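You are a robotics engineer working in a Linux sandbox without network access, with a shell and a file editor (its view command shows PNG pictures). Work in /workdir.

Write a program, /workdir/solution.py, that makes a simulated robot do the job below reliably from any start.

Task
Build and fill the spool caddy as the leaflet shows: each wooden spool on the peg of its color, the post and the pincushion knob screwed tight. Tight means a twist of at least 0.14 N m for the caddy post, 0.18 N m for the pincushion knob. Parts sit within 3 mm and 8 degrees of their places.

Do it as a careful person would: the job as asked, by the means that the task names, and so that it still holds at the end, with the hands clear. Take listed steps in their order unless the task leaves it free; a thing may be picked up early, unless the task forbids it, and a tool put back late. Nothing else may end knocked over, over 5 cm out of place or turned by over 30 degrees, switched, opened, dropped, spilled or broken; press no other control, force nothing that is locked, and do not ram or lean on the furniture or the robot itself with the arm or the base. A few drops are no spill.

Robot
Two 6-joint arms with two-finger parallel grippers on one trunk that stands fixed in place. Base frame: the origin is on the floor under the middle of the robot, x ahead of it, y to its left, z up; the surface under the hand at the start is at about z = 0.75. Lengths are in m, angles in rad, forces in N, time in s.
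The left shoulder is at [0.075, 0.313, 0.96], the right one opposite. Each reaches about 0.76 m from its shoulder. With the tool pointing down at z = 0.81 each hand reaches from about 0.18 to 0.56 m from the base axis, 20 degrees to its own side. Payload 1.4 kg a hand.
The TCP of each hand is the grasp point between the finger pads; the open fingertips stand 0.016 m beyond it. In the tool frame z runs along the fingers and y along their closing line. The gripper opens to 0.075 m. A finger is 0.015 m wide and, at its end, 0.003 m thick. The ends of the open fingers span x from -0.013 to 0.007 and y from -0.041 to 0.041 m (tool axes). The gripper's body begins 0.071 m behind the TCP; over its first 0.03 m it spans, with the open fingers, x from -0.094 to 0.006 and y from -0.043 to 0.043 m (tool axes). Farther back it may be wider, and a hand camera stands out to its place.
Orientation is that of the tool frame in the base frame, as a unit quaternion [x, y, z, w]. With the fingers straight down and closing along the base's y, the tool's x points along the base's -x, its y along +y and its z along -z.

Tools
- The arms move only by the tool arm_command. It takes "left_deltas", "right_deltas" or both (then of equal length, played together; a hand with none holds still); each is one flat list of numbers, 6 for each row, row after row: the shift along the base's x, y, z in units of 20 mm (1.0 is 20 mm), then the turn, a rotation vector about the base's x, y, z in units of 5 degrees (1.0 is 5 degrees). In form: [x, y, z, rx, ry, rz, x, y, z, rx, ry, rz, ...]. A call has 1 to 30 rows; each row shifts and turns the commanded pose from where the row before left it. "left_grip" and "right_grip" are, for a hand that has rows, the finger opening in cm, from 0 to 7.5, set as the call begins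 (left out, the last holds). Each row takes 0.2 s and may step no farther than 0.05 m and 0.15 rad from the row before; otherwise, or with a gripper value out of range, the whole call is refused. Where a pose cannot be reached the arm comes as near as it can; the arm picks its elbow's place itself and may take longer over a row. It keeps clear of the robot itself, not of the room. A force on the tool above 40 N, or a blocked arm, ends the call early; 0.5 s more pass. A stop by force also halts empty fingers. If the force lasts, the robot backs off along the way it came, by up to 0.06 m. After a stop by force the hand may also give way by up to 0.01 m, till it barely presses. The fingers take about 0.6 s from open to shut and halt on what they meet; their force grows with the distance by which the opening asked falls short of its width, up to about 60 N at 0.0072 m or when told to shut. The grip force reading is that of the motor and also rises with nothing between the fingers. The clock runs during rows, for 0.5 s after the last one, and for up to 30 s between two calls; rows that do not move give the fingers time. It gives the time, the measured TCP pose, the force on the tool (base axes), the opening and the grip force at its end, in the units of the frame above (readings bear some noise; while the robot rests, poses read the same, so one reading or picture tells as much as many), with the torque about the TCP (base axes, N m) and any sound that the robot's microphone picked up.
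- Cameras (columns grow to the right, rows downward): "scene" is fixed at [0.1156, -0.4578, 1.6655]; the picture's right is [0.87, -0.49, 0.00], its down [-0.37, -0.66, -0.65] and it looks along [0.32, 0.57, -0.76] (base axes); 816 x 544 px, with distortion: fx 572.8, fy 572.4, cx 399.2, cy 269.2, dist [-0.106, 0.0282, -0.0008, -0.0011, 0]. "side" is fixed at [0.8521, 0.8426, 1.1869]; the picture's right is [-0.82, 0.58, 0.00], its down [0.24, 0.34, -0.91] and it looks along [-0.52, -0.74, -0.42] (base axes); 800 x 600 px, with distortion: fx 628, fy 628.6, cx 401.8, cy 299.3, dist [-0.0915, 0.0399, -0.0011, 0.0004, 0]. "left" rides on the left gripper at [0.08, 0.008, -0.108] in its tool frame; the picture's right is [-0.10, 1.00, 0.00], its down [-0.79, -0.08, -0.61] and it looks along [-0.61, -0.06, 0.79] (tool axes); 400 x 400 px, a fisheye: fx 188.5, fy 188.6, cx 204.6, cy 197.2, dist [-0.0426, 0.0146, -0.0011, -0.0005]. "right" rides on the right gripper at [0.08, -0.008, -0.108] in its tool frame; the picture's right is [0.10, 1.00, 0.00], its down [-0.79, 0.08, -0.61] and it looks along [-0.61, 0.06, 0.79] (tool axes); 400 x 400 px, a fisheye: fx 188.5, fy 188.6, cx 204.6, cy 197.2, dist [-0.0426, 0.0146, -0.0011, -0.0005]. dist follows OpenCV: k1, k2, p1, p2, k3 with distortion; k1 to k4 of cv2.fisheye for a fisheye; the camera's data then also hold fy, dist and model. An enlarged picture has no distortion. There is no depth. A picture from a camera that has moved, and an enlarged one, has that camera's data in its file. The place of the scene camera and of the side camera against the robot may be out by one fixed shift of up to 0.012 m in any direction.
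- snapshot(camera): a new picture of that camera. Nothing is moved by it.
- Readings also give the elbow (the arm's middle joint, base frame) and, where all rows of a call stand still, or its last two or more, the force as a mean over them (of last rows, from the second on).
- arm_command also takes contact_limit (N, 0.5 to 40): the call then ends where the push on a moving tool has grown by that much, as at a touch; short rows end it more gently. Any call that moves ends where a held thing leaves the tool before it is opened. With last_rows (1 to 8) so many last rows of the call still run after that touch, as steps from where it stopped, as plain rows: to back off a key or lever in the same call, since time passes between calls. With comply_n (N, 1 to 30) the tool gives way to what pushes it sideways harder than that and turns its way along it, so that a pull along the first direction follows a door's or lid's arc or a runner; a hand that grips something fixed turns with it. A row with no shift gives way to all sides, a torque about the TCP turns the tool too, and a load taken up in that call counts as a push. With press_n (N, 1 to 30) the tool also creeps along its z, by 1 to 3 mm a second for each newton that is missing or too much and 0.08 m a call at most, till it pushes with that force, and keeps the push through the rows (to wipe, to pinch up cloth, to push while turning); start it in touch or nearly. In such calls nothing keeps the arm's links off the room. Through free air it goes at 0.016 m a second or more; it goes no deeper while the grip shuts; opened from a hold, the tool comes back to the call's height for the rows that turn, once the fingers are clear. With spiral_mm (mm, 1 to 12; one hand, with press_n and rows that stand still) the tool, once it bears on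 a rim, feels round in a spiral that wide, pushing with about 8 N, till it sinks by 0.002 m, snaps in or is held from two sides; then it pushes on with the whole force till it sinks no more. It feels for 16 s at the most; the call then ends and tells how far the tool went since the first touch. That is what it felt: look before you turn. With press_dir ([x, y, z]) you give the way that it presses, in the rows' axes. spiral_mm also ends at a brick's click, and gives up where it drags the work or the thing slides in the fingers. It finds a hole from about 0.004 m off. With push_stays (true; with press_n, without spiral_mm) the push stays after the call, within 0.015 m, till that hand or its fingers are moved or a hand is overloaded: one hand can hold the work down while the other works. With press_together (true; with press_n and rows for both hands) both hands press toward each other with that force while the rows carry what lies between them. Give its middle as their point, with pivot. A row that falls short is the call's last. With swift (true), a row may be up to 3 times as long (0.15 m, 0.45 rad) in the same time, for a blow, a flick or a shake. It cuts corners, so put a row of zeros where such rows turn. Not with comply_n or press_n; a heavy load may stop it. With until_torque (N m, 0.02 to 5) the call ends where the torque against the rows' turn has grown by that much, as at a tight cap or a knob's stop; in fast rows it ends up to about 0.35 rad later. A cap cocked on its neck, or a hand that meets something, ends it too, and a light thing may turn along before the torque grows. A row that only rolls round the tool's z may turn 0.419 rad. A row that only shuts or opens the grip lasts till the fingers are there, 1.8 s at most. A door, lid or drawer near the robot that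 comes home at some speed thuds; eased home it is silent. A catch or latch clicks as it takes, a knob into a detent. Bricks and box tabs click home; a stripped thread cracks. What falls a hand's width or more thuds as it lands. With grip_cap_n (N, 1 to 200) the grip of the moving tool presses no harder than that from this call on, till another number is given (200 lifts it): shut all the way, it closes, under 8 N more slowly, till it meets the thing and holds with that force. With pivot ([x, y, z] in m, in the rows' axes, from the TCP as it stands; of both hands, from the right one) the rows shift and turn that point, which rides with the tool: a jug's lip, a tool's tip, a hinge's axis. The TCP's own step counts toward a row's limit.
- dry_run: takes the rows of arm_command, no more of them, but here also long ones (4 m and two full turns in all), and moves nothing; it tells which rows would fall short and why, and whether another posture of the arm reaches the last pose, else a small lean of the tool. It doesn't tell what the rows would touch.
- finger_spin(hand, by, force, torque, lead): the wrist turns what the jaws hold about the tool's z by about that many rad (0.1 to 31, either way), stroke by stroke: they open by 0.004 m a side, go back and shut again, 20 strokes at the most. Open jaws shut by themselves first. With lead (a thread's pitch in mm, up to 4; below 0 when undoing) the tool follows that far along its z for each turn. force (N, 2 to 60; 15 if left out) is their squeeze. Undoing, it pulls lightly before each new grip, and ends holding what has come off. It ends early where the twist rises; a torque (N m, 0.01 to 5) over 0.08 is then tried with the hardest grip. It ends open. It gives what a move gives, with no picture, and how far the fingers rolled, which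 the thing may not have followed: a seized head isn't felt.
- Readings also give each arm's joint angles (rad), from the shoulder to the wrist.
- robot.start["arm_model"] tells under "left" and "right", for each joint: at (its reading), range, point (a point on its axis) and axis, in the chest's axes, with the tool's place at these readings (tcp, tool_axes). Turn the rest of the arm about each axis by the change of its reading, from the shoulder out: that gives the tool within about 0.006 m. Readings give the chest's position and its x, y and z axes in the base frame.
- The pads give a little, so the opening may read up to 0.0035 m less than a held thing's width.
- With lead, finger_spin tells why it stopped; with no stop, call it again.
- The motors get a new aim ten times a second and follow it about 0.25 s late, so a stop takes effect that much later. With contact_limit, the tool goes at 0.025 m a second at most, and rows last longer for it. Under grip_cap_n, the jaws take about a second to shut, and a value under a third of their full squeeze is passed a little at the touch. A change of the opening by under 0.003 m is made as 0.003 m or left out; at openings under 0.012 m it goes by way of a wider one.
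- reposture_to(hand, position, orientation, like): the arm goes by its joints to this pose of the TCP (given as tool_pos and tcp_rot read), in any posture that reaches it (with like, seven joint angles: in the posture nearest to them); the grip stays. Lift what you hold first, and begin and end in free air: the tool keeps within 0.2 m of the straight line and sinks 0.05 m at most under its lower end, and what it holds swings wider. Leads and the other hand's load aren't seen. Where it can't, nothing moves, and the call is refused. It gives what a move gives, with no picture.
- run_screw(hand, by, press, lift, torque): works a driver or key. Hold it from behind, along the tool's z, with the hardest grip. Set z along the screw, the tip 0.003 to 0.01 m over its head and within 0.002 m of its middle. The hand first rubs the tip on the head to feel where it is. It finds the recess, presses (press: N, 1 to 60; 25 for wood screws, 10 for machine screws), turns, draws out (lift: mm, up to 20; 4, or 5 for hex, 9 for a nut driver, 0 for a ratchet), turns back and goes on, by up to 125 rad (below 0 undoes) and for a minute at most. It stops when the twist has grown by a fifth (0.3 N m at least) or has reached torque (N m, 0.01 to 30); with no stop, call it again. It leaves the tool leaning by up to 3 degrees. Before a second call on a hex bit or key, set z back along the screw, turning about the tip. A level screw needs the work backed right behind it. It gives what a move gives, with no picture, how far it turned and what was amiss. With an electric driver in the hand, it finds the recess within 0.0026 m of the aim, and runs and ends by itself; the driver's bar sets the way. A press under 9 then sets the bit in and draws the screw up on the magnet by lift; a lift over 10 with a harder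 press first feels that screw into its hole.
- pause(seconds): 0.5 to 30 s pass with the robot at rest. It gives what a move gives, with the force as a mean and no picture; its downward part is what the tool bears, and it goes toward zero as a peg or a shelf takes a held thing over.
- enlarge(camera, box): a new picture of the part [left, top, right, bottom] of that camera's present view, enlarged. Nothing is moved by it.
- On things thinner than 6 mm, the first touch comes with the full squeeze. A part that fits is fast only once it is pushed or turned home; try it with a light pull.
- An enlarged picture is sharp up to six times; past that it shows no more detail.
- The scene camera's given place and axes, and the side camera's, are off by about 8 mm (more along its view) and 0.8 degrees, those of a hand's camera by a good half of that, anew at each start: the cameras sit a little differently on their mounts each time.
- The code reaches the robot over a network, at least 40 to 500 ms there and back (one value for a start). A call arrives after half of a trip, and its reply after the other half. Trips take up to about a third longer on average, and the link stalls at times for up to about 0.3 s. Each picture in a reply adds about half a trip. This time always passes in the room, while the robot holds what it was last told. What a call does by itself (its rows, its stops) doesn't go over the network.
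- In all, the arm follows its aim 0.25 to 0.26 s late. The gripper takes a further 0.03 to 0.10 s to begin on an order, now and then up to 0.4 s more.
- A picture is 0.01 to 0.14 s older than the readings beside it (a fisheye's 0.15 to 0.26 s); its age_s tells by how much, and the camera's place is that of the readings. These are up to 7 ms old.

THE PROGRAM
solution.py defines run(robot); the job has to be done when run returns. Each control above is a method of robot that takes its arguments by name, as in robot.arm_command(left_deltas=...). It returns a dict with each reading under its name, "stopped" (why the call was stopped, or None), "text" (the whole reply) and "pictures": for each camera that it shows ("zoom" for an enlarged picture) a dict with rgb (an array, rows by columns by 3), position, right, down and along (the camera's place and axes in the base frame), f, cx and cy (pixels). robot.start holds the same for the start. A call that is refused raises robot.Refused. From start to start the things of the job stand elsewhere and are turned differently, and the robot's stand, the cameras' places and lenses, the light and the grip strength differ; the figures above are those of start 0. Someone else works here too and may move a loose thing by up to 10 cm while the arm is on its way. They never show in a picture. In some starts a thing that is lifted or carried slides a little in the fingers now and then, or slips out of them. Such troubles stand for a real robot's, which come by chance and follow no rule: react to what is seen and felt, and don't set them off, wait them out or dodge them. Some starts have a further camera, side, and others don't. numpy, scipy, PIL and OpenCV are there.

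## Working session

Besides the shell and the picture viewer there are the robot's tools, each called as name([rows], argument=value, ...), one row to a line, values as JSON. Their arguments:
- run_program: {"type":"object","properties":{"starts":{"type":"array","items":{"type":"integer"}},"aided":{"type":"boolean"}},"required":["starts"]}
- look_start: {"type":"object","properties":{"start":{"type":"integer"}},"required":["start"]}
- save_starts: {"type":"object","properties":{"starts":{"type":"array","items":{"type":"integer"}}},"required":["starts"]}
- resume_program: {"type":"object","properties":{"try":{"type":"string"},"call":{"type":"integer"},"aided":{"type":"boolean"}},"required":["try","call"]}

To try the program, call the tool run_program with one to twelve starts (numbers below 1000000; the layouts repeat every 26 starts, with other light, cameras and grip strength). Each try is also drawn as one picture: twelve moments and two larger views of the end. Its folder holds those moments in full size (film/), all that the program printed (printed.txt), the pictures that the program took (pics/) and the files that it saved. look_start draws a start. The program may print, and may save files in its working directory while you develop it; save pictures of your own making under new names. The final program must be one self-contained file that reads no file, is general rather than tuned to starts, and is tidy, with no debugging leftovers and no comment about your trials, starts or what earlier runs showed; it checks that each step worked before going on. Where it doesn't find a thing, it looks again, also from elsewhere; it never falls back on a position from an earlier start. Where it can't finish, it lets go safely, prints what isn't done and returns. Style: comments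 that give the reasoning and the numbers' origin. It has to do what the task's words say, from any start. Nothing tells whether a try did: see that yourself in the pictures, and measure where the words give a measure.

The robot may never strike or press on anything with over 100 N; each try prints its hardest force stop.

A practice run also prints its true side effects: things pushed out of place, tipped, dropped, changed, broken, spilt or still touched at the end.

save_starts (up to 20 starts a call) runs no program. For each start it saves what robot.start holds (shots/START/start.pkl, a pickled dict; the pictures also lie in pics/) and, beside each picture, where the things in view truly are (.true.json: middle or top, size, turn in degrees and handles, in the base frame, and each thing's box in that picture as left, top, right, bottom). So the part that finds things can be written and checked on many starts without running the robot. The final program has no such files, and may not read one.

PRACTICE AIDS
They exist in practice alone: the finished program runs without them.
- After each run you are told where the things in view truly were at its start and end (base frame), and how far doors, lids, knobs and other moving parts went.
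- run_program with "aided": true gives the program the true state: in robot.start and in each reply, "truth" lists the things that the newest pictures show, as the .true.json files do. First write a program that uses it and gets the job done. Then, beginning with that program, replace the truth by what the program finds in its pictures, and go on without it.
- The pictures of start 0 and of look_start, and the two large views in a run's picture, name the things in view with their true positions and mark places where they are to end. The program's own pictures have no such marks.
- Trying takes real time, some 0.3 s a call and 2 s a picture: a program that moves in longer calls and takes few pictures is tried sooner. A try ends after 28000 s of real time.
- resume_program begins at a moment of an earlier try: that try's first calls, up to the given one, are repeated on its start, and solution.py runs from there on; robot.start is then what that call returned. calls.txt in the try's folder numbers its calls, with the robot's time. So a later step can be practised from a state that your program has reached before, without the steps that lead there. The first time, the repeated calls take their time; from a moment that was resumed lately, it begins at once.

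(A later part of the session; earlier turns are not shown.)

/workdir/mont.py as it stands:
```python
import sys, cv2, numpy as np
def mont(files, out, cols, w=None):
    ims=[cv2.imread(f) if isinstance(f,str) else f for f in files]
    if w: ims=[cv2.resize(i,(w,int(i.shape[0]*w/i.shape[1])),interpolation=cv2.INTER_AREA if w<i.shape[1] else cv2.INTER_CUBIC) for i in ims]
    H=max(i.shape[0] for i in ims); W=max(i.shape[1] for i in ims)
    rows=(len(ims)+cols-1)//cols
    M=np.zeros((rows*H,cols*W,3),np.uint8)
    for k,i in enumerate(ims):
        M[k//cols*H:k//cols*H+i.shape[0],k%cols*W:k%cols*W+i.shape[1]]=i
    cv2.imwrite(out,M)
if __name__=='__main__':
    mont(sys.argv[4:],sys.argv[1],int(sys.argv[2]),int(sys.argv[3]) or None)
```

```bash
cd /workdir && ./sy 037 170 832 1200 200 | head -120; cat pics2.py; ls runs/037_start170 | head -20
```

```text
[832 1821] inspect [-0.14 0.21 0.29] lean [0.13 -0.18 0.] + sup
[832 1821] plan thimble [602 -261 769] t0 right cost 1.26 spin 90 pitch 40 open 33 q [0.08 0.84 0.01 0.01 -0.05 0.09]
[838 1844] down err [0.06 -0.3 0.19] F [-1.2 1.6 2.5]
[843 1857] stroke 94 0.00 caddy 92.4 off [-1.57 -0.26] drift [3.35 -0.32] [-45.0, 14.0, -45.0, 115.0]
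[844 1862] plan thimble [602 -261 769] t0 right cost 1.17 seat pitch 40 open 33 q [0.08 0.84 0.01 0.01 -0.05 0.09]
[848 1876] hover [-1.79 -0.92 0.] [600 -262 769] t0 ok sunk -0.9
[849 1879] down err [1.98 0.3 2.34] F [1. 1.5 2.9]
[852 1883] held [-0.47 0.2 -0.96] swing 1.3 open 14.9/7.2 sup 1.00
[854 1889] held [0.31 -0.1 -0.38] swing 0.4 open 14.9/7.2 sup 0.95
[855 1889] gauge [-4.85 0.35 27.11] lean [-0.49 0.35 0.] + sup 0.94
[857 1894] aim 235:0.5@5 6:0.4@5 b [-1.72 -0.25] s [5.49 1.38]
[858 1894] gauge [1.13 -0.66 18.73] lean [1.01 -1.34 0.] + sup 0.95
[859 1896] aim 6:0.5@18 b [-1.72 -0.25] s [5.49 1.38]
[862 1900] gauge [13.81 1.13 2.05] lean [0.08 -52.33 0.] + sup 0.64
[867 1909] aim 2:14.1@3 2:14.1@2 235:2.2@22 256:1.0@13 236:3.1@22 36:1.9@16 3:0.4@20 b [-3.4 2.7] s [4.77 0.]
[870 1913] gauge [-0.89 -0.59 1.25] lean [11.64 -49.12 0.] + sup 0.63
[873 1918] gauge NONE +
[875 1924] GONE thimble [542 -66 867] t0
[875 1924] PRINT Setback: the thimble does not sit right.
[877 1924] tier yaw rel 0.2 [-45.0, -45.0] abs -44.7
[893 1924] search None True thimble err [-1 -6 6] t95
[893 1924] plan thimble [574 -130 764] t91 right cost 7.22 stage [0.4 -0.04] t0 pitch 54 open 39 q [0.14 0.92 0. -0.03 0.72 -0.66]
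[896 1979] hover [0.3 5.54 -5.31] [574 -124 759] t94 REPLAN sunk -0.7
[896 1979] plan thimble [574 -124 759] t94 right cost 10.87 stage [0.23 -0.21] t90 pitch -20 open 62 q [0.13 1.29 -0.84 1.08 0.35 1.73]
[900 2023] hover [0.84 0.96 -0.1] [575 -123 759] t95 ok sunk 1.7
[901 2026] down err [0.13 -0.17 4.57] F [5.5 0.4 3.6]
[902 2028] PRINT Setback: the thimble has jammed askew between the fingers.
[907 2038] tier yaw rel 0.2 [-45.0, -45.0] abs -44.7
[908 2038] plan thimble [575 -123 759] t95 right cost 13.76 seat pitch -35 open 62 q [0.06 1.34 -0.82 1.01 0.61 1.66]
[911 2061] hover [-4.24 0.61 0.08] [571 -122 759] t95 REPLAN sunk -0.0
[911 2061] plan thimble [571 -122 759] t95 NONE
[911 2061] PRINT Setback: no hand can get at the thimble.
[915 2072] tier yaw rel 0.2 [-45.0, -45.0] abs -44.7
[916 2072] plan thimble [571 -122 759] t95 NONE
[916 2072] PRINT Setback: no hand can get at the thimble.
[918 2072] tier yaw rel 0.2 [-45.0, -45.0] abs -44.7
[965 2072] search None True thimble none
[982 2121] search ['left'] True thimble err [-13 160 81] t95
[983 2135] plan thimble [557 37 839] t66 left cost 7.67 spin 90 pitch -30 open 48 q [-0.26 1.05 -0.66 0.96 -0.55 -1.79]
[988 2154] down err [1.2 1.41 0.9] F [0.9 0.2 2.4]
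[993 2167] stroke 94 0.00 caddy 92.1 off [-2.59 1.5] drift [1.51 0.98] [-137.0, -79.0, -137.0, 22.0]
[994 2173] plan thimble [557 37 839] t66 left cost 6.22 stage [0.4 0.04] t0 pitch 60 open 39 q [-0.28 0.77 -0.05 0.05 -0.91 0.77]
[998 2209] GONE thimble [557 37 839] t66
[1030 2209] search None False thimble none
[1030 2209] hover gone none REPLAN sunk 0.0
[1079 2235] search None True thimble none
[1094 2271] search ['left'] True thimble none
[1110 2284] search ['left'] True thimble none
[1125 2300] search ['left'] True thimble err [-26 2 28] t95
[1126 2316] plan thimble [544 -120 786] t46 right cost 8.18 stage [0.4 -0.04] t0 pitch 40 open 26 q [0.41 0.72 0.14 0.05 -0.27 0.37]
[1130 2353] hover [25.77 -11.25 -19.08] [569 -131 767] t99 REPLAN sunk -0.0
[1130 2353] plan thimble [569 -131 767] t99 right cost 6.12 stage [0.4 -0.08] t0 pitch 56 open 33 q [0.28 0.79 0.39 -0.59 0.12 -0.05]
[1133 2391] hover [0.74 8.46 -8.4] [570 -123 758] t100 REPLAN sunk -0.6
[1133 2391] plan thimble [570 -123 758] t100 right cost 17.19 stage [0.52 -0.24] t0 pitch 52 open 26 q [0.29 0.82 0.3 -0.46 0.13 -0.07]
[1136 2416] hover [0.23 -0.16 0.44] [570 -123 759] t96 ok sunk -0.7
[1137 2419] down err [8.01 -0.3 10.3] F [-0.7 -0.5 5.4]
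[1137 2419] PRINT Setback: the hand does not get down to the thimble.
[1141 2426] tier yaw rel 1.0 [-137.0, -137.0] abs -136.4
[1142 2426] plan thimble [570 -123 759] t96 right cost 22.79 seat pitch 54 open 26 q [0.28 0.82 0.33 -0.52 0.15 -0.08]
[1145 2447] hover [0.18 -0.55 0.08] [571 -124 759] t95 ok sunk -0.6
[1146 2451] down err [6.82 -0.09 9.97] F [0.7 0.6 8.5]
[1146 2451] PRINT Setback: the hand does not get down to the thimble.
[1150 2457] tier yaw rel 0.8 [-137.0, -137.0] abs -136.2
[1151 2457] plan thimble [571 -124 759] t95 right cost 24.37 seat pitch 48 open 62 q [0.16 0.98 -0.18 0.29 0.72 -0.88]
[1154 2479] hover [0.11 -0.35 0.07] [571 -124 759] t95 ok sunk -0.4
[1155 2483] down err [6.85 -3.29 9.59] F [-0.3 -0.2 5.6]
[1155 2483] PRINT Setback: the hand does not get down to the thimble.
[1159 2489] tier yaw rel 0.7 [-137.0, -137.0] abs -136.2
[1160 2489] plan thimble [571 -124 759] t95 right cost 24.84 seat pitch 52 open 26 q [0.29 0.81 0.3 -0.45 0.14 -0.07]
[1163 2511] hover [-0.15 0.51 -0.13] [570 -123 759] t95 ok sunk -0.7
[1164 2514] down err [8.47 -0.13 9.39] F [-1.2 0.5 5.2]
[1164 2514] PRINT Setback: the hand does not get down to the thimble.
[1168 2521] tier yaw rel 0.7 [-137.0, -137.0] abs -136.3
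[1169 2521] plan thimble [570 -123 759] t95 NONE
[1169 2521] PRINT Setback: no hand can get at the thimble.
[1171 2521] tier yaw rel 0.7 [-137.0, -137.0] abs -136.3
[1172 2521] plan thimble [570 -123 759] t95 NONE
[1172 2521] PRINT Setback: no hand can get at the thimble.
[1174 2521] tier yaw rel 0.8 [-137.0, -137.0] abs -136.3
[1175 2521] plan thimble [570 -123 759] t95 NONE
[1175 2521] PRINT Setback: no hand can get at the thimble.
[1177 2521] tier yaw rel 0.8 [-137.0, -137.0] abs -136.3
[1178 2521] plan thimble [570 -123 759] t95 right cost 27.10 seat pitch 52 open 55 q [0.14 0.97 -0.13 0.2 0.78 -0.86]
[1181 2575] hover [0.2 -0.51 0.14] [571 -124 759] t95 ok sunk -0.3
[1182 2580] down err [5.95 -1.31 8.93] F [-1.3 -1.6 4.5]
[1182 2580] PRINT Setback: the hand does not get down to the thimble.
[1186 2587] tier yaw rel 0.7 [-137.0, -137.0] abs -136.3
[1187 2587] plan thimble [571 -124 759] t95 right cost 25.92 seat pitch 54 open 26 q [0.28 0.82 0.33 -0.52 0.14 -0.07]
[1190 2608] hover [-0.27 0.14 -0.08] [570 -124 759] t95 ok sunk -0.3
[1191 2612] down err [8.69 0.45 9.56] F [-1.4 1. 6.2]
[1191 2612] PRINT Setback: the hand does not get down to the thimble.
[1195 2618] tier yaw rel 0.7 [-137.0, -137.0] abs -136.2
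[1196 2618] plan thimble [570 -124 759] t95 right cost 27.62 seat pitch 54 open 62 q [0.13 0.97 -0.1 0.15 0.81 -0.85]
[1199 2640] hover [0.28 0.05 -0.01] [571 -124 759] t95 ok sunk -0.4
[1200 2646] down err [9.72 5.57 20.35] F [-0.4 -0.2 7.3]
[1200 2646] PRINT Setback: the hand does not get down to the thimble.
[1200 2646] ENOUGH
[1200 2646] real time 4026.99
# pics2.py run:call,call-call ...
import sys,cv2,numpy as np
from replay import *
from mont import mont
ims=[]
for arg in sys.argv[1:]:
    run,calls=arg.split(':'); L=load('runs/'+run)
    for a in calls.split(','):
        for n in (range(int(a.split('-')[0]),int(a.split('-')[1])+1) if '-' in a else [int(a)]):
            if n<len(L) and L[n][0]=='enlarge':
                im=np.ascontiguousarray(unpack(L[n][2])['pictures']['zoom']['rgb'][...,::-1]); cv2.putText(im,'%s %d %s'%(run[9:],n,L[n][1]['camera']),(3,22),0,0.8,(0,255,255),2); ims.append(im)
    del L
mont(ims,'v/pics.png',min(len(ims),4),min(400,1400//min(len(ims),4)))
calls.txt
film
film.png
log.pkl
pics
printed.txt
say.txt
solution.py
state_0.pkl
state_1.pkl
state_10.pkl
state_11.pkl
state_12.pkl
state_2.pkl
state_3.pkl
state_4.pkl
state_5.pkl
state_6.pkl
state_7.pkl
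state_8.pkl
```

```bash
cd /workdir && cat src/65_lookout.py
```

```text
# ---------------------------------------------------------------------------------------------
# Keeping the world up to date: the first survey, searching, and checking on what is known.
# ---------------------------------------------------------------------------------------------

# The parts are laid out within 0.46 m of the base and may be moved by 0.1 m; what looks like one farther
# off is other people's. The table within the arms' reach is searched in patches, each enlarged on its own.
SCATTER = 0.58
PATCHES, PATCH_HALF = np.stack(grid([0.33, 0.63], [0.0, -0.3, 0.3, -0.58, 0.58], [TABLE]), -1), 0.18


class Lookout:
    def __init__(self, rig, world, planner):
        self.rig, self.world, self.planner = rig, world, planner
        self.mirages = []       # (kind, place) of sightings that did not hold up from close by

    def go(self, arm, q, load=None, grip=None, floor=None):
        """Brings the arm exactly to the joints q by a clear way."""
        arm.grip = arm.grip if grip is None else grip
        self.rig.arrive(arm, q, self.planner.route(arm, arm.true(q + LEAD_IN), load, floor), grip=grip)

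    def park(self, *arms, floor=None):
        for arm in arms:
            if np.abs(arm.goal - arm.home).max() > 0.02:
                self.rig.move(arm, self.planner.route(arm, arm.true(arm.home), floor=floor))

    def screened(self, view, point):
        """The view with the leaflet masked, if that stands between the camera and this point."""
        leaflet = self.world.leaflet
        if leaflet is not None and carry(inverse(leaflet @ SHEET), np.array([view.eye, point]))[:, 2].prod() < 0:
            view.cover(carry(leaflet @ SHEET, SQUARE * (SHEET_HALF + [0.008, 0.008, 0])))
        return view

    def look(self, name, points):
        return self.screened(self.rig.look(name, points), points.mean(0))

    def in_sight(self, name, points, others=()):
        """The share of these points that a camera would show, told without taking a picture."""
        view = self.screened(self.rig.masked(name, self.rig.lenses[name], points.mean(0)), points.mean(0))
        return (view.shows(view.project(points)) & ~in_front(view.eye, points, others)).mean()

    # The first survey.

    def survey(self):
        rig, world = self.rig, self.world
        for arm in rig.arms:
            rig.regain(arm)
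        self.park(*rig.arms)
        self.spot_base()
        self.overview()
        rough = world.base.T
        sightings = [self.watch_base(arm) for arm in rig.arms]
        for name in list(rig.fixed):
            view, fit = self.sight_base(name)
            if not fit:
                self.uncover(name)
            elif length(view.project(carry(fit.T, BASE.rims)) - view.project(carry(rough, BASE.rims))).mean() > 2 * MM * view.scale(rough[:3, 3]):
                raise Trouble('the base was moved while the arms took their bearings from it')
        world.base.T = on_table(calibrate(rig.arms, sightings, rough))
        rig.fixed = {name: world.base.T @ inverse(rough) @ T for name, T in rig.fixed.items()}
        self.overview()
        self.search()

    def sight_base(self, name, radius=0.07):
        base = self.world.base.T[:3, 3]
        view = self.look(name, ball(base, BASE.radius + radius / 2))
        return view, find_base(view, base, radius)

    def spot_base(self):
        """Finds the base roughly, anywhere on the table."""
        middle = np.array([0.5, 0.0, TABLE])
        for name in self.rig.cameras:
            self.world.base.T = ring_of_colours(self.rig.look(name, ball(middle, 0.42)), middle, 0.42, TABLE + 0.02)
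            if self.world.base.T is not None:
                view, fit = self.sight_base(name)
                if fit:
                    self.world.base.T = on_table(lowered(fit.T, view.eye, fit.T[2, 3] - TABLE))
                    return
        raise Trouble('the caddy base is not to be seen')

    def overview(self):
        """Sets the cameras right by the base, and finds the leaflet and the boards."""
        world, base, views = self.world, self.world.base.T, []
        world.leaflet = None
        for name in self.rig.cameras:
            _, fit = self.sight_base(name)
            if fit:
                views.append(self.rig.look(name, ball(base[:3, 3] + 0.05 * UP, 0.42)))
                views[-1].T = base @ inverse(fit.T) @ views[-1].T
                if name in self.rig.fixed:
                    self.rig.fixed[name] = views[-1].T
        world.leaflet = find_leaflet(views, base) if views else None
        if world.leaflet is None:
            raise Trouble('the leaflet, which the arms have to miss, is not to be made out')
        for view in views:
            view.cover(carry(world.leaflet, LEAFLET.outlines[0]))
        world.boards = find_boards(views, base, world.leaflet)

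    def uncover(self, name):
        """Sets right a fixed camera from which a parked elbow hides the base. Left as it is, it would be centimetres off."""
        rig = self.rig
        arm = min(rig.arms, key=lambda arm: length(arm.mount - rig.fixed[name][:3, 3]))
        with suppress(Trouble):
            rig.move(arm, self.planner.route(arm, arm.true(arm.home + [0, 0.7, -0.7, 0, 0, 0]), floor=TABLE + 0.115))
        view, fit = self.sight_base(name)
        self.park(arm)
        if fit:
            rig.fixed[name] = self.world.base.T @ inverse(fit.T) @ view.T
        else:
            rig.cameras.remove(name)
            del rig.fixed[name]

    def watch_base(self, arm):
        """Sightings of the base from nine stands; on the way the camera is shown the fingers."""
        sightings, fingers = [], []
        stands = [q + arm.offset for q in self.planner.stands(arm, 9)]
        for i, q in enumerate(islice(stands, 14)):
            self.go(arm, arm.within(q - arm.offset), grip={1: 0.06, 3: 0.02, 5: 0.04}.get(i, WIDEST), floor=TABLE + 0.115)
            if arm.grip < WIDEST:
                points = np.vstack([*both_fingers(FINGER + 0.004 * UP, arm.opening + 0.024), ball(0.017 * UP, 0.022)])
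                view = View(self.rig.enlarge(arm.name, arm.camera_read, points), arm.camera_read)
                fingers.append((view, Outline(*both_fingers(FINGER, arm.opening))))
            view, fit = self.sight_base(arm.name, 0.07 if sightings else 0.14)
            if not fit:
                stands.append(q)        # to be tried again at the end
                continue
            # Beyond the picture's own doubt the joints scatter by about half a millimetre.
            spread = np.linalg.inv(fit.information) + np.linalg.inv(doubt(0.5 * MM, 0.002))
            sightings.append((arm.now, inverse(view.T) @ fit.T, np.linalg.cholesky(np.linalg.inv(spread)).T))
            # The wrist's readings are degrees off. Taking that out at once keeps the base in the next pictures.
            arm.offset[3:] += np.linalg.solve(arm.motion(arm.now, view.eye)[3:, 3:].T, between(fit.T, self.world.base.T)[3:])
        self.park(arm, floor=TABLE + 0.115)
        if len(sightings) < 6:
            raise Trouble(f'the {arm.name} camera does not see the base')
        place_camera(arm, fingers)
        return sightings

    # Loose parts.

    def search(self, names=None, thorough=False):
        """Looks for all parts whose place is not known; a thorough search begins with the top of the caddy."""
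        world, doubtful = self.world, []
        tops = ((world.base, 0.02), (world.base, 0.06), (world.tier, 0.007)) if thorough else ()
        patches = [(host, host.T[:3, 3] + top * UP, host.kind.shape.radius) for host, top in tops if host.T is not None]
        patches += [(None, centre, PATCH_HALF) for centre in PATCHES]
        for name in names or self.rig.cameras:
            kinds, tried = dict.fromkeys(part.kind for part in world.parts if part.T is None), []
            found = [sighting for patch in patches if kinds for sighting in self.scan(name, kinds, *patch)]
            for _, kind, place, host in sorted(found, key=lambda sighting: (sighting[3] is None, -sighting[0])):
                eye = self.rig.camera(name)[:3, 3]
                known = in_front(eye, lowered(pose(position=place), eye, 0.017)[None, :3, 3], world.shapes(host))[0]
                if known or not world.missing(kind) or any(other is kind and length(spot - place) < 0.015 for other, spot in tried):
                    continue
                tried.append((kind, place))
                view = self.look(name, ball(place, 1.4 * kind.shape.span + 0.02))
                fit = recognise(view, kind, place, 0.012 + 0.4 * kind.shape.span, world.shapes())
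                if fit and not world.in_line(kind, kind.shape.middle(fit.T), view.eye):
                    # A fit to a scrap of a part, or to a few pixels, proves little.
                    shown = self.in_sight(name, carry(fit.T, kind.shape.rims), world.shapes())
                    rating, T = fit.support * min(1, shown / 0.7, fit.seen / 35) - kind.support, world.settled(kind, fit.T, view.eye)
                    if rating > SURE:
                        world.missing(kind).T = T
                    else:
                        doubtful.append((rating, kind, T))
        # Weak fits count only where no camera has found anything better.
        for rating, kind, T in sorted(doubtful, key=lambda sighting: -sighting[0]):
            middle = kind.shape.middle(T)
            mirage = any(other is kind and length(spot - middle) < 0.03 for other, spot in self.mirages)
            if rating > -0.1 and world.missing(kind) and not mirage and not world.loose(middle, 0.015):
                world.missing(kind).T = T

    def forget(self, part):
        """Takes in that a part is not where it seemed to be."""
        self.mirages.append((part.kind, part.middle))
        part.T = None

    def scan(self, name, kinds, host, centre, half):
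        """Sightings on one patch of the table, or of a host's top: (clearness, kind, place, host)."""
        points = centre + half * np.stack(grid([-1, 0, 1], [-1, 0, 1], [0]), -1)
        if self.in_sight(name, points) < 0.2:
            return []
        view = self.look(name, points)
        # The leaflet's pictures would pass for parts; but real ones may lean on its lowest 5 cm.
        view.cover(carry(self.world.leaflet @ SHEET @ shift(x=0.025), SHEET_CORNERS * [5 / 6, 1, 1]))
        for thing in self.world.things(host):
            if thing.middle[2] > centre[2]:
                view.cover(carry(thing.T, thing.kind.shape.rims))
        return [(clearness, kind, place, host) for kind in kinds for clearness, place in sightings(view, kind, centre, half)
                if length(place - self.world.base.middle) < SCATTER and place[0] > 0.17
                and min(length((place - arm.mount)[:2]) for arm in self.rig.arms) < REACH]

    def hunt(self, part):
        """Searches till the part is found: from home, then from stands all round the base."""
        self.park(*self.rig.arms)
        self.search(thorough=True)
        for arm in self.rig.arms:
            for q in self.planner.stands(arm, 4) if part.T is None else ():
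                if part.T is None:
                    self.go(arm, q, floor=TABLE + 0.115)
                    self.search([arm.name], thorough=True)
            self.park(arm)
        if part.T is None:
            self.mirages.clear()
            raise Trouble(f'the {part.kind.name} is not to be found')

    def confirm(self, part, names):
        """Measures a part anew with the first of these cameras that shows it. False if it has gone."""
        world, kind, others, missed = self.world, part.kind, self.world.shapes(part), False
        for name in names:
            if self.in_sight(name, carry(part.T, kind.shape.rims), others) < 0.6:
                continue
            view = self.look(name, kind.shape.around(part.T, 0.025))
            # Up on the tier's dark walnut, edges are as faint as in the hand's shadow.
            fit = refit(view, kind, part.T, 0.006 if part.seat else 0.012, others, HAND_SHADE * (part.middle[2] > TABLE + 0.1))
            if not part.seat and not (fit and fit.support > kind.support + 0.15):
                # It may have tumbled, or be of another size in the picture: nearer, farther, on a board or just behind one.
                T, _ = slide(view, kind.shape, part.T, 0.015, others)
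                guesses = [lowered(T, view.eye, (T - part.T)[2, 3] + step) for step in (0, BOARD_HEIGHT, -BOARD_HEIGHT)]
                fit = best_fit(fit, recognise(view, kind, part.middle, 0.025, others), *(refit(view, kind, T, 0.006, others) for T in guesses))
            missed = True
            if not fit:
                continue
            T, close = world.settled(kind, fit.T, view.eye), length(part.middle - view.eye) < 0.35
            # A part that seems to have left the ground was moved away along the line of sight.
            if part.seat or world.aloft(kind, part.T) or not world.aloft(kind, T):
                # A camera that is far off does not improve on what is known, unless the part has moved.
                if not part.seat and (close or length(kind.shape.middle(T) - part.middle) > 0.008):
                    part.T, part.sunk = T, close * (kind.shape.middle(T) - kind.shape.middle(fit.T))[2]
                return True
        return not missed

    def review(self, parts, names):
        """Checks on these loose parts, which someone may have moved, and looks for any that have gone."""
        gone = [part for part in parts if not self.confirm(part, names)]
        for part in gone:
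            self.forget(part)
        if gone:
            self.search()

    # The caddy, and parts on their way to it.

    def locate_caddy(self, names, turned=0.0):
        """Measures the caddy anew; it may have been turned clockwise by up to so much, or moved by someone."""
        world, shape = self.world, self.world.built(self.world.base)
        for radius, yaws in (0.015, np.arange(12, -13 - turned / DEG, -4)), (0.13, np.arange(0, 360, 8)):
            for name in sorted(names, key=lambda name: radius > 0.1 and name not in self.rig.fixed):
                base = world.base.T
                if self.in_sight(name, carry(base, BASE.rims)) < 0.4:
                    continue
                view = self.look(name, np.r_[ball(base[:3, 3], 0.09 + radius), base[None, :3, 3] + shape.height * UP])
                for reach, turns in (radius, yaws), (0.012, np.arange(-6, 7, 3)):
                    base, _ = max((slide(view, shape, base @ turn(2, yaw * DEG), reach) for yaw in turns), key=lambda trial: trial[1])
                    base = lowered(base, view.eye, base[2, 3] - TABLE)
                fit = Fit([(view, shape)], base, doubt(0.005, (0.012, 0.012, 0.05)))
                if fit.support > 0.4 and coloured(view, shape, fit.T, PEG_COLOURS[:-1]):
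                    world.follow(world.base, fit.T)
                    return
        raise Trouble('the caddy is not to be made out')

    def locate_tier(self):
        """Measures how the tier is turned on the post, by its pins and what sits on them."""
        world, tier = self.world, self.world.tier
        shape, others = world.built(tier), world.shapes(*world.riding(tier))
        for name in self.rig.cameras:
            if self.in_sight(name, carry(tier.T, TIER.rims)) > 0.8:
                view = self.look(name, shape.around(tier.T, 0.015))
                T, _ = max((slide(view, shape, tier.T @ turn(2, yaw * DEG), 0.008, others) for yaw in range(-44, 45, 4)), key=lambda trial: trial[1])
                fit = Fit([(view, shape)], T, doubt(0.005, (0.012, 0.012, 0.05)), others)
                if fit.support > TIER_KIND.support and coloured(view, shape, fit.T, ['beech', 'pink', 'brass'], others):
                    return world.follow(tier, tier.T @ turn(2, yaw_of(fit.T) - yaw_of(tier.T)))

    def still_seated(self, part):
        """Whether a seated part is still there. From afar its edges may be too faint, so its colour has to do."""
        shape, others, missed = part.kind.shape, self.world.shapes(part), False
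        for name in self.rig.cameras:
            if self.in_sight(name, carry(part.T, shape.rims), others) > 0.6:
                view = self.look(name, shape.around(part.T, 0.025))
                T, _ = slide(view, shape, part.T, 0.006, others)
                if coloured(view, shape, T, [part.kind.colour], others):
                    return True
                missed |= len(colour_spots(view, shape, T, others).get(part.kind.colour, ())) > 20
        return not missed

    def in_hand(self, arm, part, held):
        """The pose in the tool frame of a part that should be at held."""
        T, others = arm.tool @ held, self.world.shapes(part)
        if arm.holding and in_front(self.rig.camera(arm.name)[:3, 3], carry(T, part.kind.shape.rims), others).mean() > 0.3:
            return held     # something is in the way, so the fingers' word has to do
        fit = arm.holding and refit_held(self.look(arm.name, part.kind.shape.around(T, 0.012)), part.kind, T, arm.tool, others)
        if not fit:
            raise Trouble(f'the {part.kind.name} is not to be seen in the hand')
        return inverse(arm.tool) @ fit.T

    def gauge(self, arm, part, seat, held=None):
        """The part's pose measured against its host, and its pose in the hand if it is held; None if it is not there.

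        Part and host are seen in the same pictures, so the arm's errors drop out. The hand's camera is
        weak on distance; cameras that look from other sides make up for that.
        """
        world, host, kind = self.world, seat.host, part.kind
        shape = TIER_WITH_STUD if host is world.tier else BASE_WITH_POST if world.post.tight else BASE
        others = world.shapes(part, host, world.post if world.post.tight else None)
        T = part.T if held is None else arm.tool @ held
        points = np.r_[kind.shape.around(T, 0.008), ball(seat.pose[:3, 3] + seat.peg * UP, 0.045), ball(host.T[:3, 3], 0.045)]
        view = self.look(arm.name, points)
        T = part.T if held is None else arm.tool @ held
        correction = register(view, shape, host.T, 0.012, others + [(kind.shape, T)])
        if correction is None:
            raise Trouble(f'the {host.kind.name} is not where it was')
        tool, around = correction @ arm.tool, others + [(shape, host.T)]
        fit = refit(view, kind, part.T, 4 * MM, around, HAND_SHADE) if held is None else refit_held(view, kind, tool @ held, tool, around)
        if not fit:
            return None, None
        sights = [(view, kind.shape)]
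        for name in self.rig.cameras_from(arm)[1:]:
            if self.in_sight(name, carry(fit.T, kind.shape.rims), others) > 0.3 and self.in_sight(name, carry(host.T, shape.rims)) > 0.3:
                view = self.look(name, np.r_[points, host.kind.shape.around(host.T, 0.0)])
                if register(view, shape, host.T, 0.008, others + [(kind.shape, fit.T)]) is not None:
                    sights.append((view, kind.shape))
        T = Fit(sights, fit.T, doubt(0.003, 0.06), around, reaches=(4, 3, 2, 2)).T
        if held is None and kind is THIMBLE_KIND and length((T - seat.pose)[:3, 3]) < 7 * MM:
            # Brass mirrors the walnut, so its edges tell its distance badly. But this near it has to stand flat on the tier.
            flat = shift(*kind.shape.middle(T)[:2], seat.pose[2, 3])
            T = Fit(sights, flat, doubt((0.003, 0.003, 0.0002), 0.005), around, reaches=(6, 4, 3, 2, 2)).T
        relative = inverse(host.T) @ T
        world.follow(host, inverse(correction) @ host.T)
        return host.T @ relative, inverse(tool) @ T
```

```bash
cd /workdir && OMP_NUM_THREADS=1 python3 pics2.py 037_start170:852-876 && sed -n 845,876p runs/037_start170/calls.txt | cut -c1-220
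```

```text
845 1870.7 s reposture_to
846 1876.1 s arm_command
847 1876.4 s enlarge
848 1879.3 s arm_command
849 1880.9 s arm_command
850 1883.0 s arm_command
851 1883.2 s enlarge
852 1888.8 s arm_command
853 1889.1 s enlarge
854 1889.5 s enlarge
855 1891.8 s arm_command
856 1893.5 s arm_command
857 1893.8 s enlarge
858 1895.7 s arm_command
859 1897.8 s arm_command
860 1899.5 s arm_command
861 1899.7 s enlarge
862 1902.8 s arm_command
863 1904.4 s arm_command
864 1906.0 s arm_command
865 1907.6 s arm_command
866 1909.3 s arm_command
867 1911.5 s arm_command
868 1913.2 s arm_command
869 1913.5 s enlarge
870 1915.6 s arm_command
871 1917.8 s arm_command
872 1918.1 s enlarge
873 1923.5 s arm_command
874 1923.8 s enlarge
875 1924.3 s enlarge
876 1931.2 s enlarge
```

View /workdir/v/pics.png

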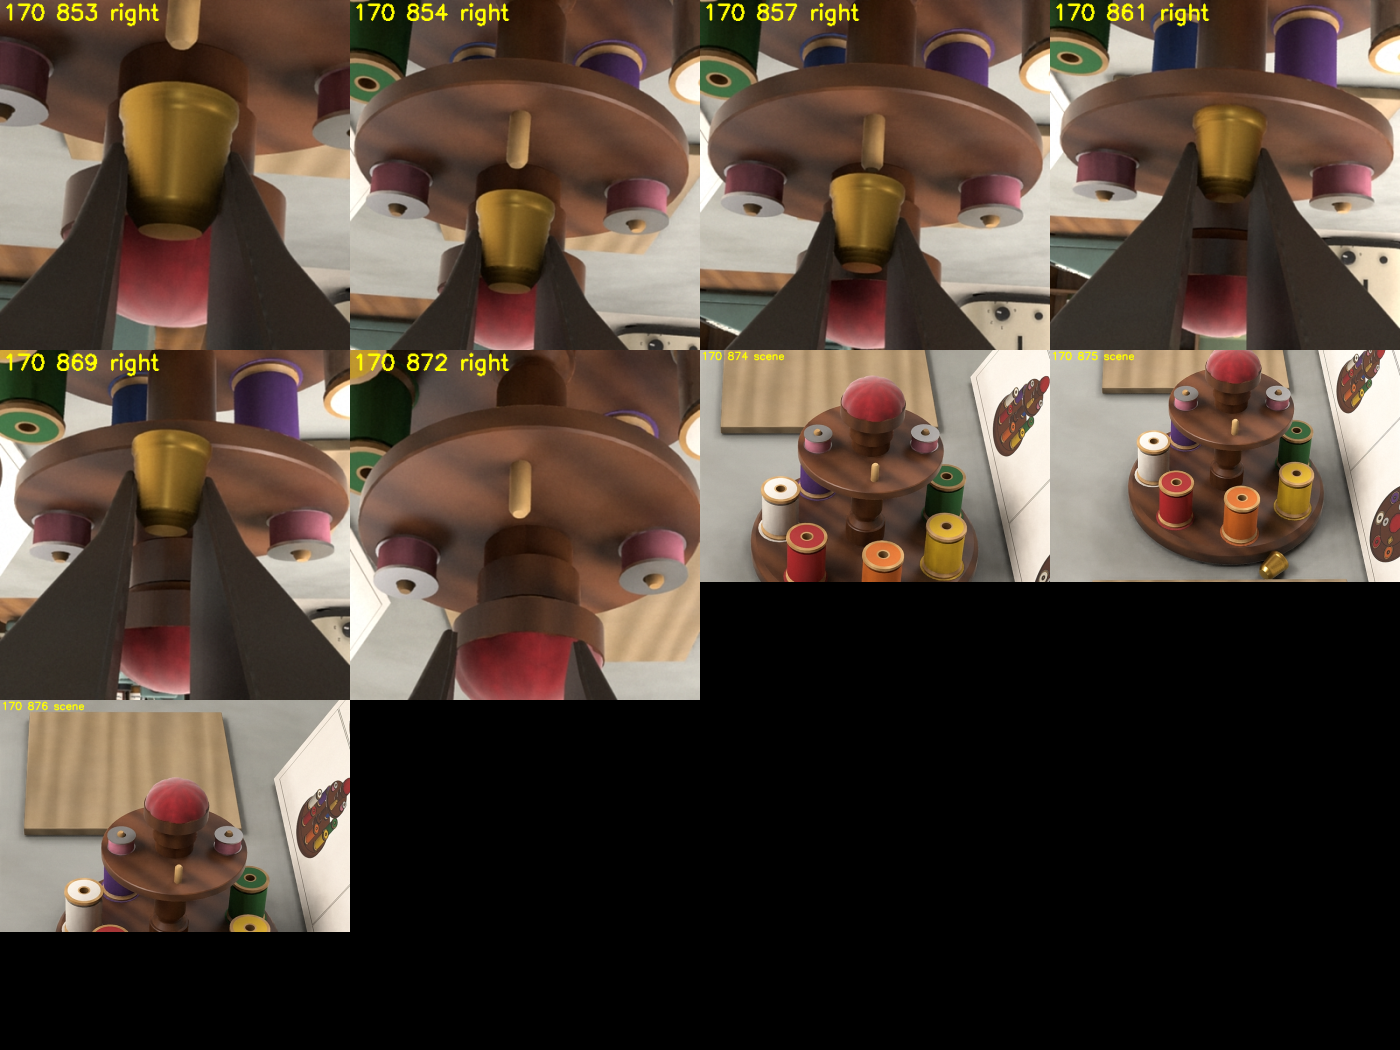

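```bash
cd /workdir && cat src/35_finding.py; cat rp.py; cat t89.py
```

```text
# ---------------------------------------------------------------------------------------------
# Finding things in pictures without knowing where they are.
# ---------------------------------------------------------------------------------------------

SURE = 0.2      # a fit that has this much more support than its kind needs is beyond doubt
HAND_SHADE = 0.35       # the share of a part's edges that the hand's shadow can blot out
LEVEL = doubt((0.01, 0.01, 0.002), (0.005, 0.005, 0.05))      # what is known of a thing that stands on the table


def level_map(view, image, centre, count, cell, z):
    """A picture laid flat on the level z, count cells each way from centre: places, values, in sight."""
    steps = np.arange(-count, count + 1) * cell
    places = np.stack(np.meshgrid(centre[0] + steps, centre[1] + steps, [z], indexing='ij'), -1)[:, :, 0]
    pixels = view.project(places)
    shown = view.shows(pixels)
    return places, sample(image, pixels) * shown, shown


def ring_of_colours(view, near, radius, z):
    """The base's rough pose within radius of near, by the ring of colours on the level z, or None."""
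    cell, rim = 4 * MM, 17      # the ring's radius is 17 cells
    count, discs = int(radius / cell), {}
    for colour in PEG_COLOURS[:-1]:
        places, patch, _ = level_map(view, view.likeness(colour), near, count + rim, cell, z)
        # A disc is a round patch with none of its colour around it.
        discs[colour] = cv2.GaussianBlur(patch, (0, 0), 2.0) - cv2.GaussianBlur(patch, (0, 0), 6.0)
    most, T = 0.5, None
    for yaw in np.arange(0, 360, 6) * DEG:
        votes = 0
        for colour, disc in discs.items():
            i, j = rim + np.round(turn(2, yaw)[:2, :2] @ PEGS[colour] * MM / cell).astype(int)
            votes = votes + np.minimum(disc[i:i + 2 * count + 1, j:j + 2 * count + 1], 0.3)
        i, j = np.unravel_index(votes.argmax(), votes.shape)
        if votes[i, j] > most:
            most, T = votes[i, j], shift(*places[i + rim, j + rim, :2], TABLE) @ turn(2, yaw)
    return T


def find_base(view, near, radius):
    """The fit of the empty base within radius of near, or None. The camera's pose may be degrees off."""
    T = ring_of_colours(view, near, radius, TABLE + 0.02)
    if T is None:
        return None
    # The middles of the discs bring the tilt near enough for the edges to take over.
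    seen = []
    for colour in PEG_COLOURS[:-1]:
        peg = np.r_[PEGS[colour] * MM, 0.02]
        places, patch, _ = level_map(view, view.likeness(colour), carry(T, peg[None])[0], 12, 2 * MM, TABLE + 0.02)
        if (patch > 0.2).sum() > 100:       # half a disc
            seen.append((peg, view.project(places[patch > 0.2].mean(0))))
    if len(seen) >= 3:
        pegs, middles = map(np.array, zip(*seen))
        scatter = 1.5 * MM * view.scale(T[:3, 3])

        def misfit(step):
            return np.r_[(view.project(carry(nudged(T, step), pegs)) - middles).ravel() / scatter, step / np.repeat([0.02, 0.07], 3)]
        T = nudged(T, least_squares(misfit, np.zeros(6), loss='soft_l1', x_scale=0.01).x)
    fit = Fit([(view, BASE)], T, doubt(0.02, 0.1), reaches=(10, 8, 6, 4, 3, 2, 2))
    return fit if fit.support > 0.4 else None


def find_leaflet(views, base):
    """The pose of the leaflet's foot. It stands behind the base and is paler than what is around it."""
    yaw, behind, aside = grid(heading_of(base[:3, 3]) + np.arange(-90, 91, 3) * DEG, np.arange(0.08, 0.22, 0.01), np.arange(-0.12, 0.121, 0.01))
    poses = shift(*base[:3, 3]) @ turn(2, yaw) @ shift(behind, aside)
    points, tangents, _ = LEAFLET.edges(None, 0.03)
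    outward = np.cross(SHEET[:3, 2], tangents)
    paler, facing = 0, []
    for view in views:
        # Its back is no paler than the table, and edge on it shows nothing.
        facing.append(unit(carry(inverse(poses @ SHEET), view.eye[None])[:, 0])[:, 2] > 0.25)
        inside, outside = (view.project(carry(poses, points + side * 0.01 * outward)) for side in (-1, 1))
        pale = view.blurred(1.0).min(2)
        rise = np.clip(sample(pale, inside) - sample(pale, outside), -30, 30) * view.shows(inside) * view.shows(outside)
        paler = paler + rise.mean(1) * facing[-1]
    fits = []
    while len(fits) < 25 and paler.max() > 0:
        guess = poses[paler.argmax()]
        sights = [(view, LEAFLET) for view, front in zip(views, facing) if front[paler.argmax()]]
        fits.append(Fit(sights, guess, LEVEL, reaches=(8, 6, 4, 3, 2)))
        paler[length(carry(poses, points) - carry(guess, points)).mean(1) < 0.03] = 0
    fit = max(fits, key=lambda fit: fit.support ** 2 * fit.seen, default=None)
    return on_table(fit.T) if fit and fit.support > 0.55 else None


def find_boards(views, base, leaflet):
    """The boards beside the base, as (pose, half side): squares of their wood's colour."""
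    cell, count = 4 * MM, 140
    maps = [level_map(view, view.likeness('board'), base[:3, 3], count, cell, TABLE + BOARD_HEIGHT) for view in views]
    places, wood = maps[0][0], np.float32(sum(m[1] for m in maps) / np.maximum(sum(m[2] for m in maps), 1))
    halves, yaws = grid(BOARD_HALVES, np.arange(0, 90, 3) * DEG)
    offsets = np.stack(np.mgrid[-40:41, -40:41], -1) * cell
    squares = [np.abs(offsets @ turn(2, yaw)[:2, :2]).max(2) / half for half, yaw in zip(halves, yaws)]
    fill = np.array([cv2.filter2D(wood, -1, (s < 1) / (s < 1).sum() - (abs(s - 1.1) < 0.1) / (abs(s - 1.1) < 0.1).sum()) for s in squares])
    # Wood beyond the table's edges is furniture, and behind the leaflet it is that one's stand.
    fill[:, (places[..., 0] < 0.25) | (np.abs(places[..., 1]) > 0.62) | (carry(inverse(leaflet), places)[..., 0] > 0)] = 0
    boards = []
    while fill.max() > 0.2:
        k, i, j = np.unravel_index(fill.argmax(), fill.shape)
        guess = shift(*places[i, j, :2], TABLE) @ turn(2, yaws[k])
        fits = [(Fit([(view, Outline(SQUARE * half + BOARD_HEIGHT * UP)) for view in views], guess, LEVEL, reaches=(8, 5, 3, 2)), half)
                for half in BOARD_HALVES]
        fit, half = max(fits, key=lambda trial: trial[0].support)
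        boards.append((on_table(fit.T), half))
        fill[:, length(places - places[i, j]) < 1.8 * half] = 0
    return boards


def peaks(places, heights, lowest, apart, count):
    """Up to count summits of a map, the highest first, as (height, place)."""
    found = []
    while len(found) < count and heights.max() > lowest:
        found.append((heights.max(), places.reshape(-1, 3)[heights.argmax()]))
        heights = heights * (length(places - found[-1][1]) > apart)
    return found


def white_labels(view, centre, radius):
    """Sightings of the white spool standing. Its side is as grey as the table, but its top is a pale ring round a dark bore."""
    cell = 1.5 * MM
    places, pale, shown = level_map(view, np.log(view.smooth.min(2) + 12), centre, int(radius / cell), cell, centre[2] + 0.045)
    pale, around = cv2.GaussianBlur(pale, (0, 0), 0.8), np.arange(8) * np.pi / 4
    label, outside = (np.sort([np.roll(pale, (round(r * np.cos(a)), round(r * np.sin(a))), (0, 1)) for a in around], 0)
                      for r in (8.5 * MM / cell, 16.5 * MM / cell))
    rings = (label[1] - np.maximum(pale, outside[5])) * cv2.erode(np.float32(shown), np.ones((15, 15)))
    return [(1 + clearness, place - 0.02 * UP) for clearness, place in peaks(places, rings, 0.1, 0.03, 2)]


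def sightings(view, kind, centre, radius):
    """Where within radius of centre a part of this kind may be: patches of its colour, as (clearness, place)."""
    likeness, found, surround = view.likeness(kind.colour), [], 0.7
    if kind.colour == 'white':
        # The table is of the same tint, but darker.
        pale = view.rgb.min(2)
        around = cv2.medianBlur(pale, 2 * min(int(0.04 * view.scale(centre)), 60) + 1)
        likeness = likeness * np.float32(np.clip((pale / (around + 1.0) - 1.08) / 0.12, 0, 1))
        found, surround = white_labels(view, centre, radius), 1.0
    cell = 1.5 * MM
    places, likeness, _ = level_map(view, likeness, centre, int(radius / cell), cell, centre[2] + 0.018)
    size = 0.6 * kind.shape.radius / cell
    patches = cv2.GaussianBlur(likeness, (0, 0), size) - surround * cv2.GaussianBlur(likeness, (0, 0), 2.5 * size)
    return found + peaks(places, patches, 0.05, 2 * kind.shape.span, 3)


def coloured(view, shape, T, finishes, others=()):
    """Whether these finishes show where the shape at T should have them."""
    spots = colour_spots(view, shape, T, others)
    likeness = np.hstack([[]] + [sample(view.likeness(finish), spots[finish]) for finish in finishes if finish in spots])
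    return len(likeness) > 5 and likeness.mean() > 0.3


def rimmed(view, shape, T, others):
    """Whether the white spool's rims are yellower than its thread. Paper and table have its tint, but no such rims."""
    spots = colour_spots(view, shape, T, others)
    yellowness = [np.median(sample(view.tint, spots[finish])[:, 1]) for finish in ('beech', 'white') if finish in spots]
    return len(yellowness) == 2 and yellowness[0] > yellowness[1] + 0.06


def refit(view, kind, T, radius, others=(), shade=0.0):
    """The fit of a part that is known to within radius, or None. shade is the share of its edges that may be too dark."""
    T, _ = slide(view, kind.shape, T, radius, others)
    fit = Fit([(view, kind.shape)], T, doubt(0.006, 0.1), others)
    # Seen side on, all rims of a spool's end fall on one line, and any straight edge would pass for them.
    edged = fit.seen > 15 and fit.support > (1 - shade) * kind.support and (shade or fit.weakest > 0.5 * kind.support)
    if edged and coloured(view, kind.shape, fit.T, [kind.colour], others):
        return fit if shade or kind.colour != 'white' or rimmed(view, kind.shape, fit.T, others) else None
    return None


def best_fit(*fits):
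    return max(filter(None, fits), key=lambda fit: fit.support, default=None)


def recognise(view, kind, near, radius, others=()):
    """The fit of a part that stands, lies or leans with its middle within radius of near, or None."""
    shape = kind.shape

    def tried(middle, heading, tilt, radius):
        T, agreement = slide(view, shape, shape.placed(middle, heading, tilt), radius, others, stride=4)
        return agreement, shape.middle(T), heading, tilt

    def best(trials):
        return max(trials, key=lambda trial: trial[0])

    # Headings are so fine that a part's ends are at most 4 mm from where they are tried.
    step = min(8 * MM / shape.span, 30 * DEG)
    headings = np.arange(0, np.pi / 2, step) if kind is TIER_KIND else [0.0]
    fit = refit(view, kind, shape.placed(*best(tried(near, heading, 0, radius) for heading in headings)[1:]), 2 * MM, others)
    if fit and fit.support > kind.support + SURE or kind is TIER_KIND:
        return fit
    fits = [fit]
    for tilt in (30, 60, 90) if kind.either_end else (90,) if kind is POST_KIND else (45, 85, 125):
        # Opposite leanings look much alike, so both halves of the compass are followed up.
        for half in (0, np.pi):
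            trial = best(tried(near, half + heading, tilt * DEG, radius) for heading in np.arange(0, np.pi, step))
            for size in step * np.array([0.5, 0.4, 0.2]):
                trial = best(tried(trial[1], trial[2] + i * size, trial[3] + j * size, 3 * MM) for i, j in zip(*grid((0, -1, 1), (0, -1, 1))))
            fits.append(refit(view, kind, shape.placed(*trial[1:]), 2 * MM, others))
    return best_fit(*fits)


def refit_held(view, kind, T, tool, others=()):
    """The fit of a held part, or None. It may have slid in the fingers, swung about the line between them, or stayed askew."""
    fits, pad = [refit(view, kind, T, 5 * MM, others, HAND_SHADE)], tool @ PAD
    for axis, most in (pad[:3, 1], 90), (unit(np.cross(pad[:3, 1], T[:3, 2])), 30):
        if not any(fit and fit.support > kind.support + 0.15 for fit in fits):
            swung = nudged(pad, np.arange(-most, most + 1, 7.5)[:, None] * DEG * np.r_[0, 0, 0, axis]) @ inverse(pad) @ T
            guess, _ = max((slide(view, kind.shape, guess, 0.012, others, stride=3) for guess in swung), key=lambda trial: trial[1])
            fits.append(refit(view, kind, guess, 2 * MM, others, HAND_SHADE))
    return best_fit(*fits)


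def register(view, shape, T, radius, others=()):
    """Corrects the view's pose so that it shows the shape at T. Gives that correction, or None if it is not there."""
    before = view.T
    view.T = T @ inverse(slide(view, shape, T, radius, others)[0]) @ view.T
    fit = Fit([(view, shape)], T, doubt(0.005, (0.012, 0.012, 0.03)), others)
    view.T = T @ inverse(fit.T) @ view.T
    return view.T @ inverse(before) if fit.support > 0.35 and fit.seen > 50 else None
# offline replay of a run with its own solution.py (or the present one): from rp import *; S,R=start('018_start4')
import sys,glob,types,builtins,numpy as np,cv2
from replay import *
from mont import mont
def start(run,own=True,until=None):
    path='runs/'+run
    S=types.ModuleType('S'); sys.modules['S']=S
    exec(compile(open(path+'/solution.py' if own else 'solution.py').read(),'solution.py','exec'),S.__dict__)
    return S,Replay(path,until)
def go(S,R,quiet=True):
    if quiet: S.say=lambda *a:None
    try: S.run(R)
    except Ended as e: print(e)
    return S._N.get('job')
def resume(run,state,own=True,until=None):
    """S, R, job at a saved state"""
    import re
    S,R=start(run,own,until)
    R.n=1+int(re.search(r'STATE %s after call (\d+)'%state,open('runs/%s/say.txt'%run).read()).group(1))
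    for name,k,r in R.log[:R.n]:
        for t in r.get('truth',[]): R.truth[t['name'] + (str(t['centre']) if 'bobbin' in t['name'] else '')]=t
    S._REPLAY[:]=[R]
    return S,R,S.load_state(R,'runs/%s/state_%s.pkl'%(run,state))
from rp import *
run,state,word,until=sys.argv[1],sys.argv[2],sys.argv[3],int(sys.argv[4])
S,R,job=resume(run,state,until=until); job.surveyed=True
np.set_printoptions(precision=3,suppress=True,linewidth=200)
L=S.Lookout; oc=L.confirm; ims=[]; dbg=[False]
def conf(s,part,names):
    dbg[0]=word in part.kind.name
    if dbg[0]: print('confirm',R.n,part.middle,[(n,round(s.in_sight(n,S.carry(part.T,part.kind.shape.rims),s.world.shapes(part)),2)) for n in names])
    r=oc(s,part,names)
    if dbg[0]: print('  ->',r,R.n,part.middle)
    dbg[0]=False; return r
L.confirm=conf
orf=S.refit; seen=set()
def rf(view,kind,T,radius,others=(),shade=0.0):
    r=orf(view,kind,T,radius,others,shade)
    if dbg[0] and (r or R.n not in seen):
        seen.add(R.n)
        T2,_=S.slide(view,kind.shape,T,radius,others); fit=S.Fit([(view,kind.shape)],T2,S.doubt(0.006,0.1),others)
        st=job.world.settled(kind,fit.T,view.eye)
        print('    refit',R.n,bool(r),'sup %.2f seen %.0f weakest %.2f'%(fit.support,fit.seen,fit.weakest),kind.shape.middle(fit.T),'settled',kind.shape.middle(st),'tilt %.1f'%(S.tilt_of(fit.T)/S.DEG),'aloft',job.world.aloft(kind,st))
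        ims.append(S.draw(view,[(kind.shape,fit.T)],1))
    return r
S.refit=rf
S.say=lambda *a:None
try:
    for part in job.world.parts:
        if not part.done: job.persist(job.install,part)
except Ended as e: print(e)
mont(ims[:8],'v/pics.png',4,400)
```

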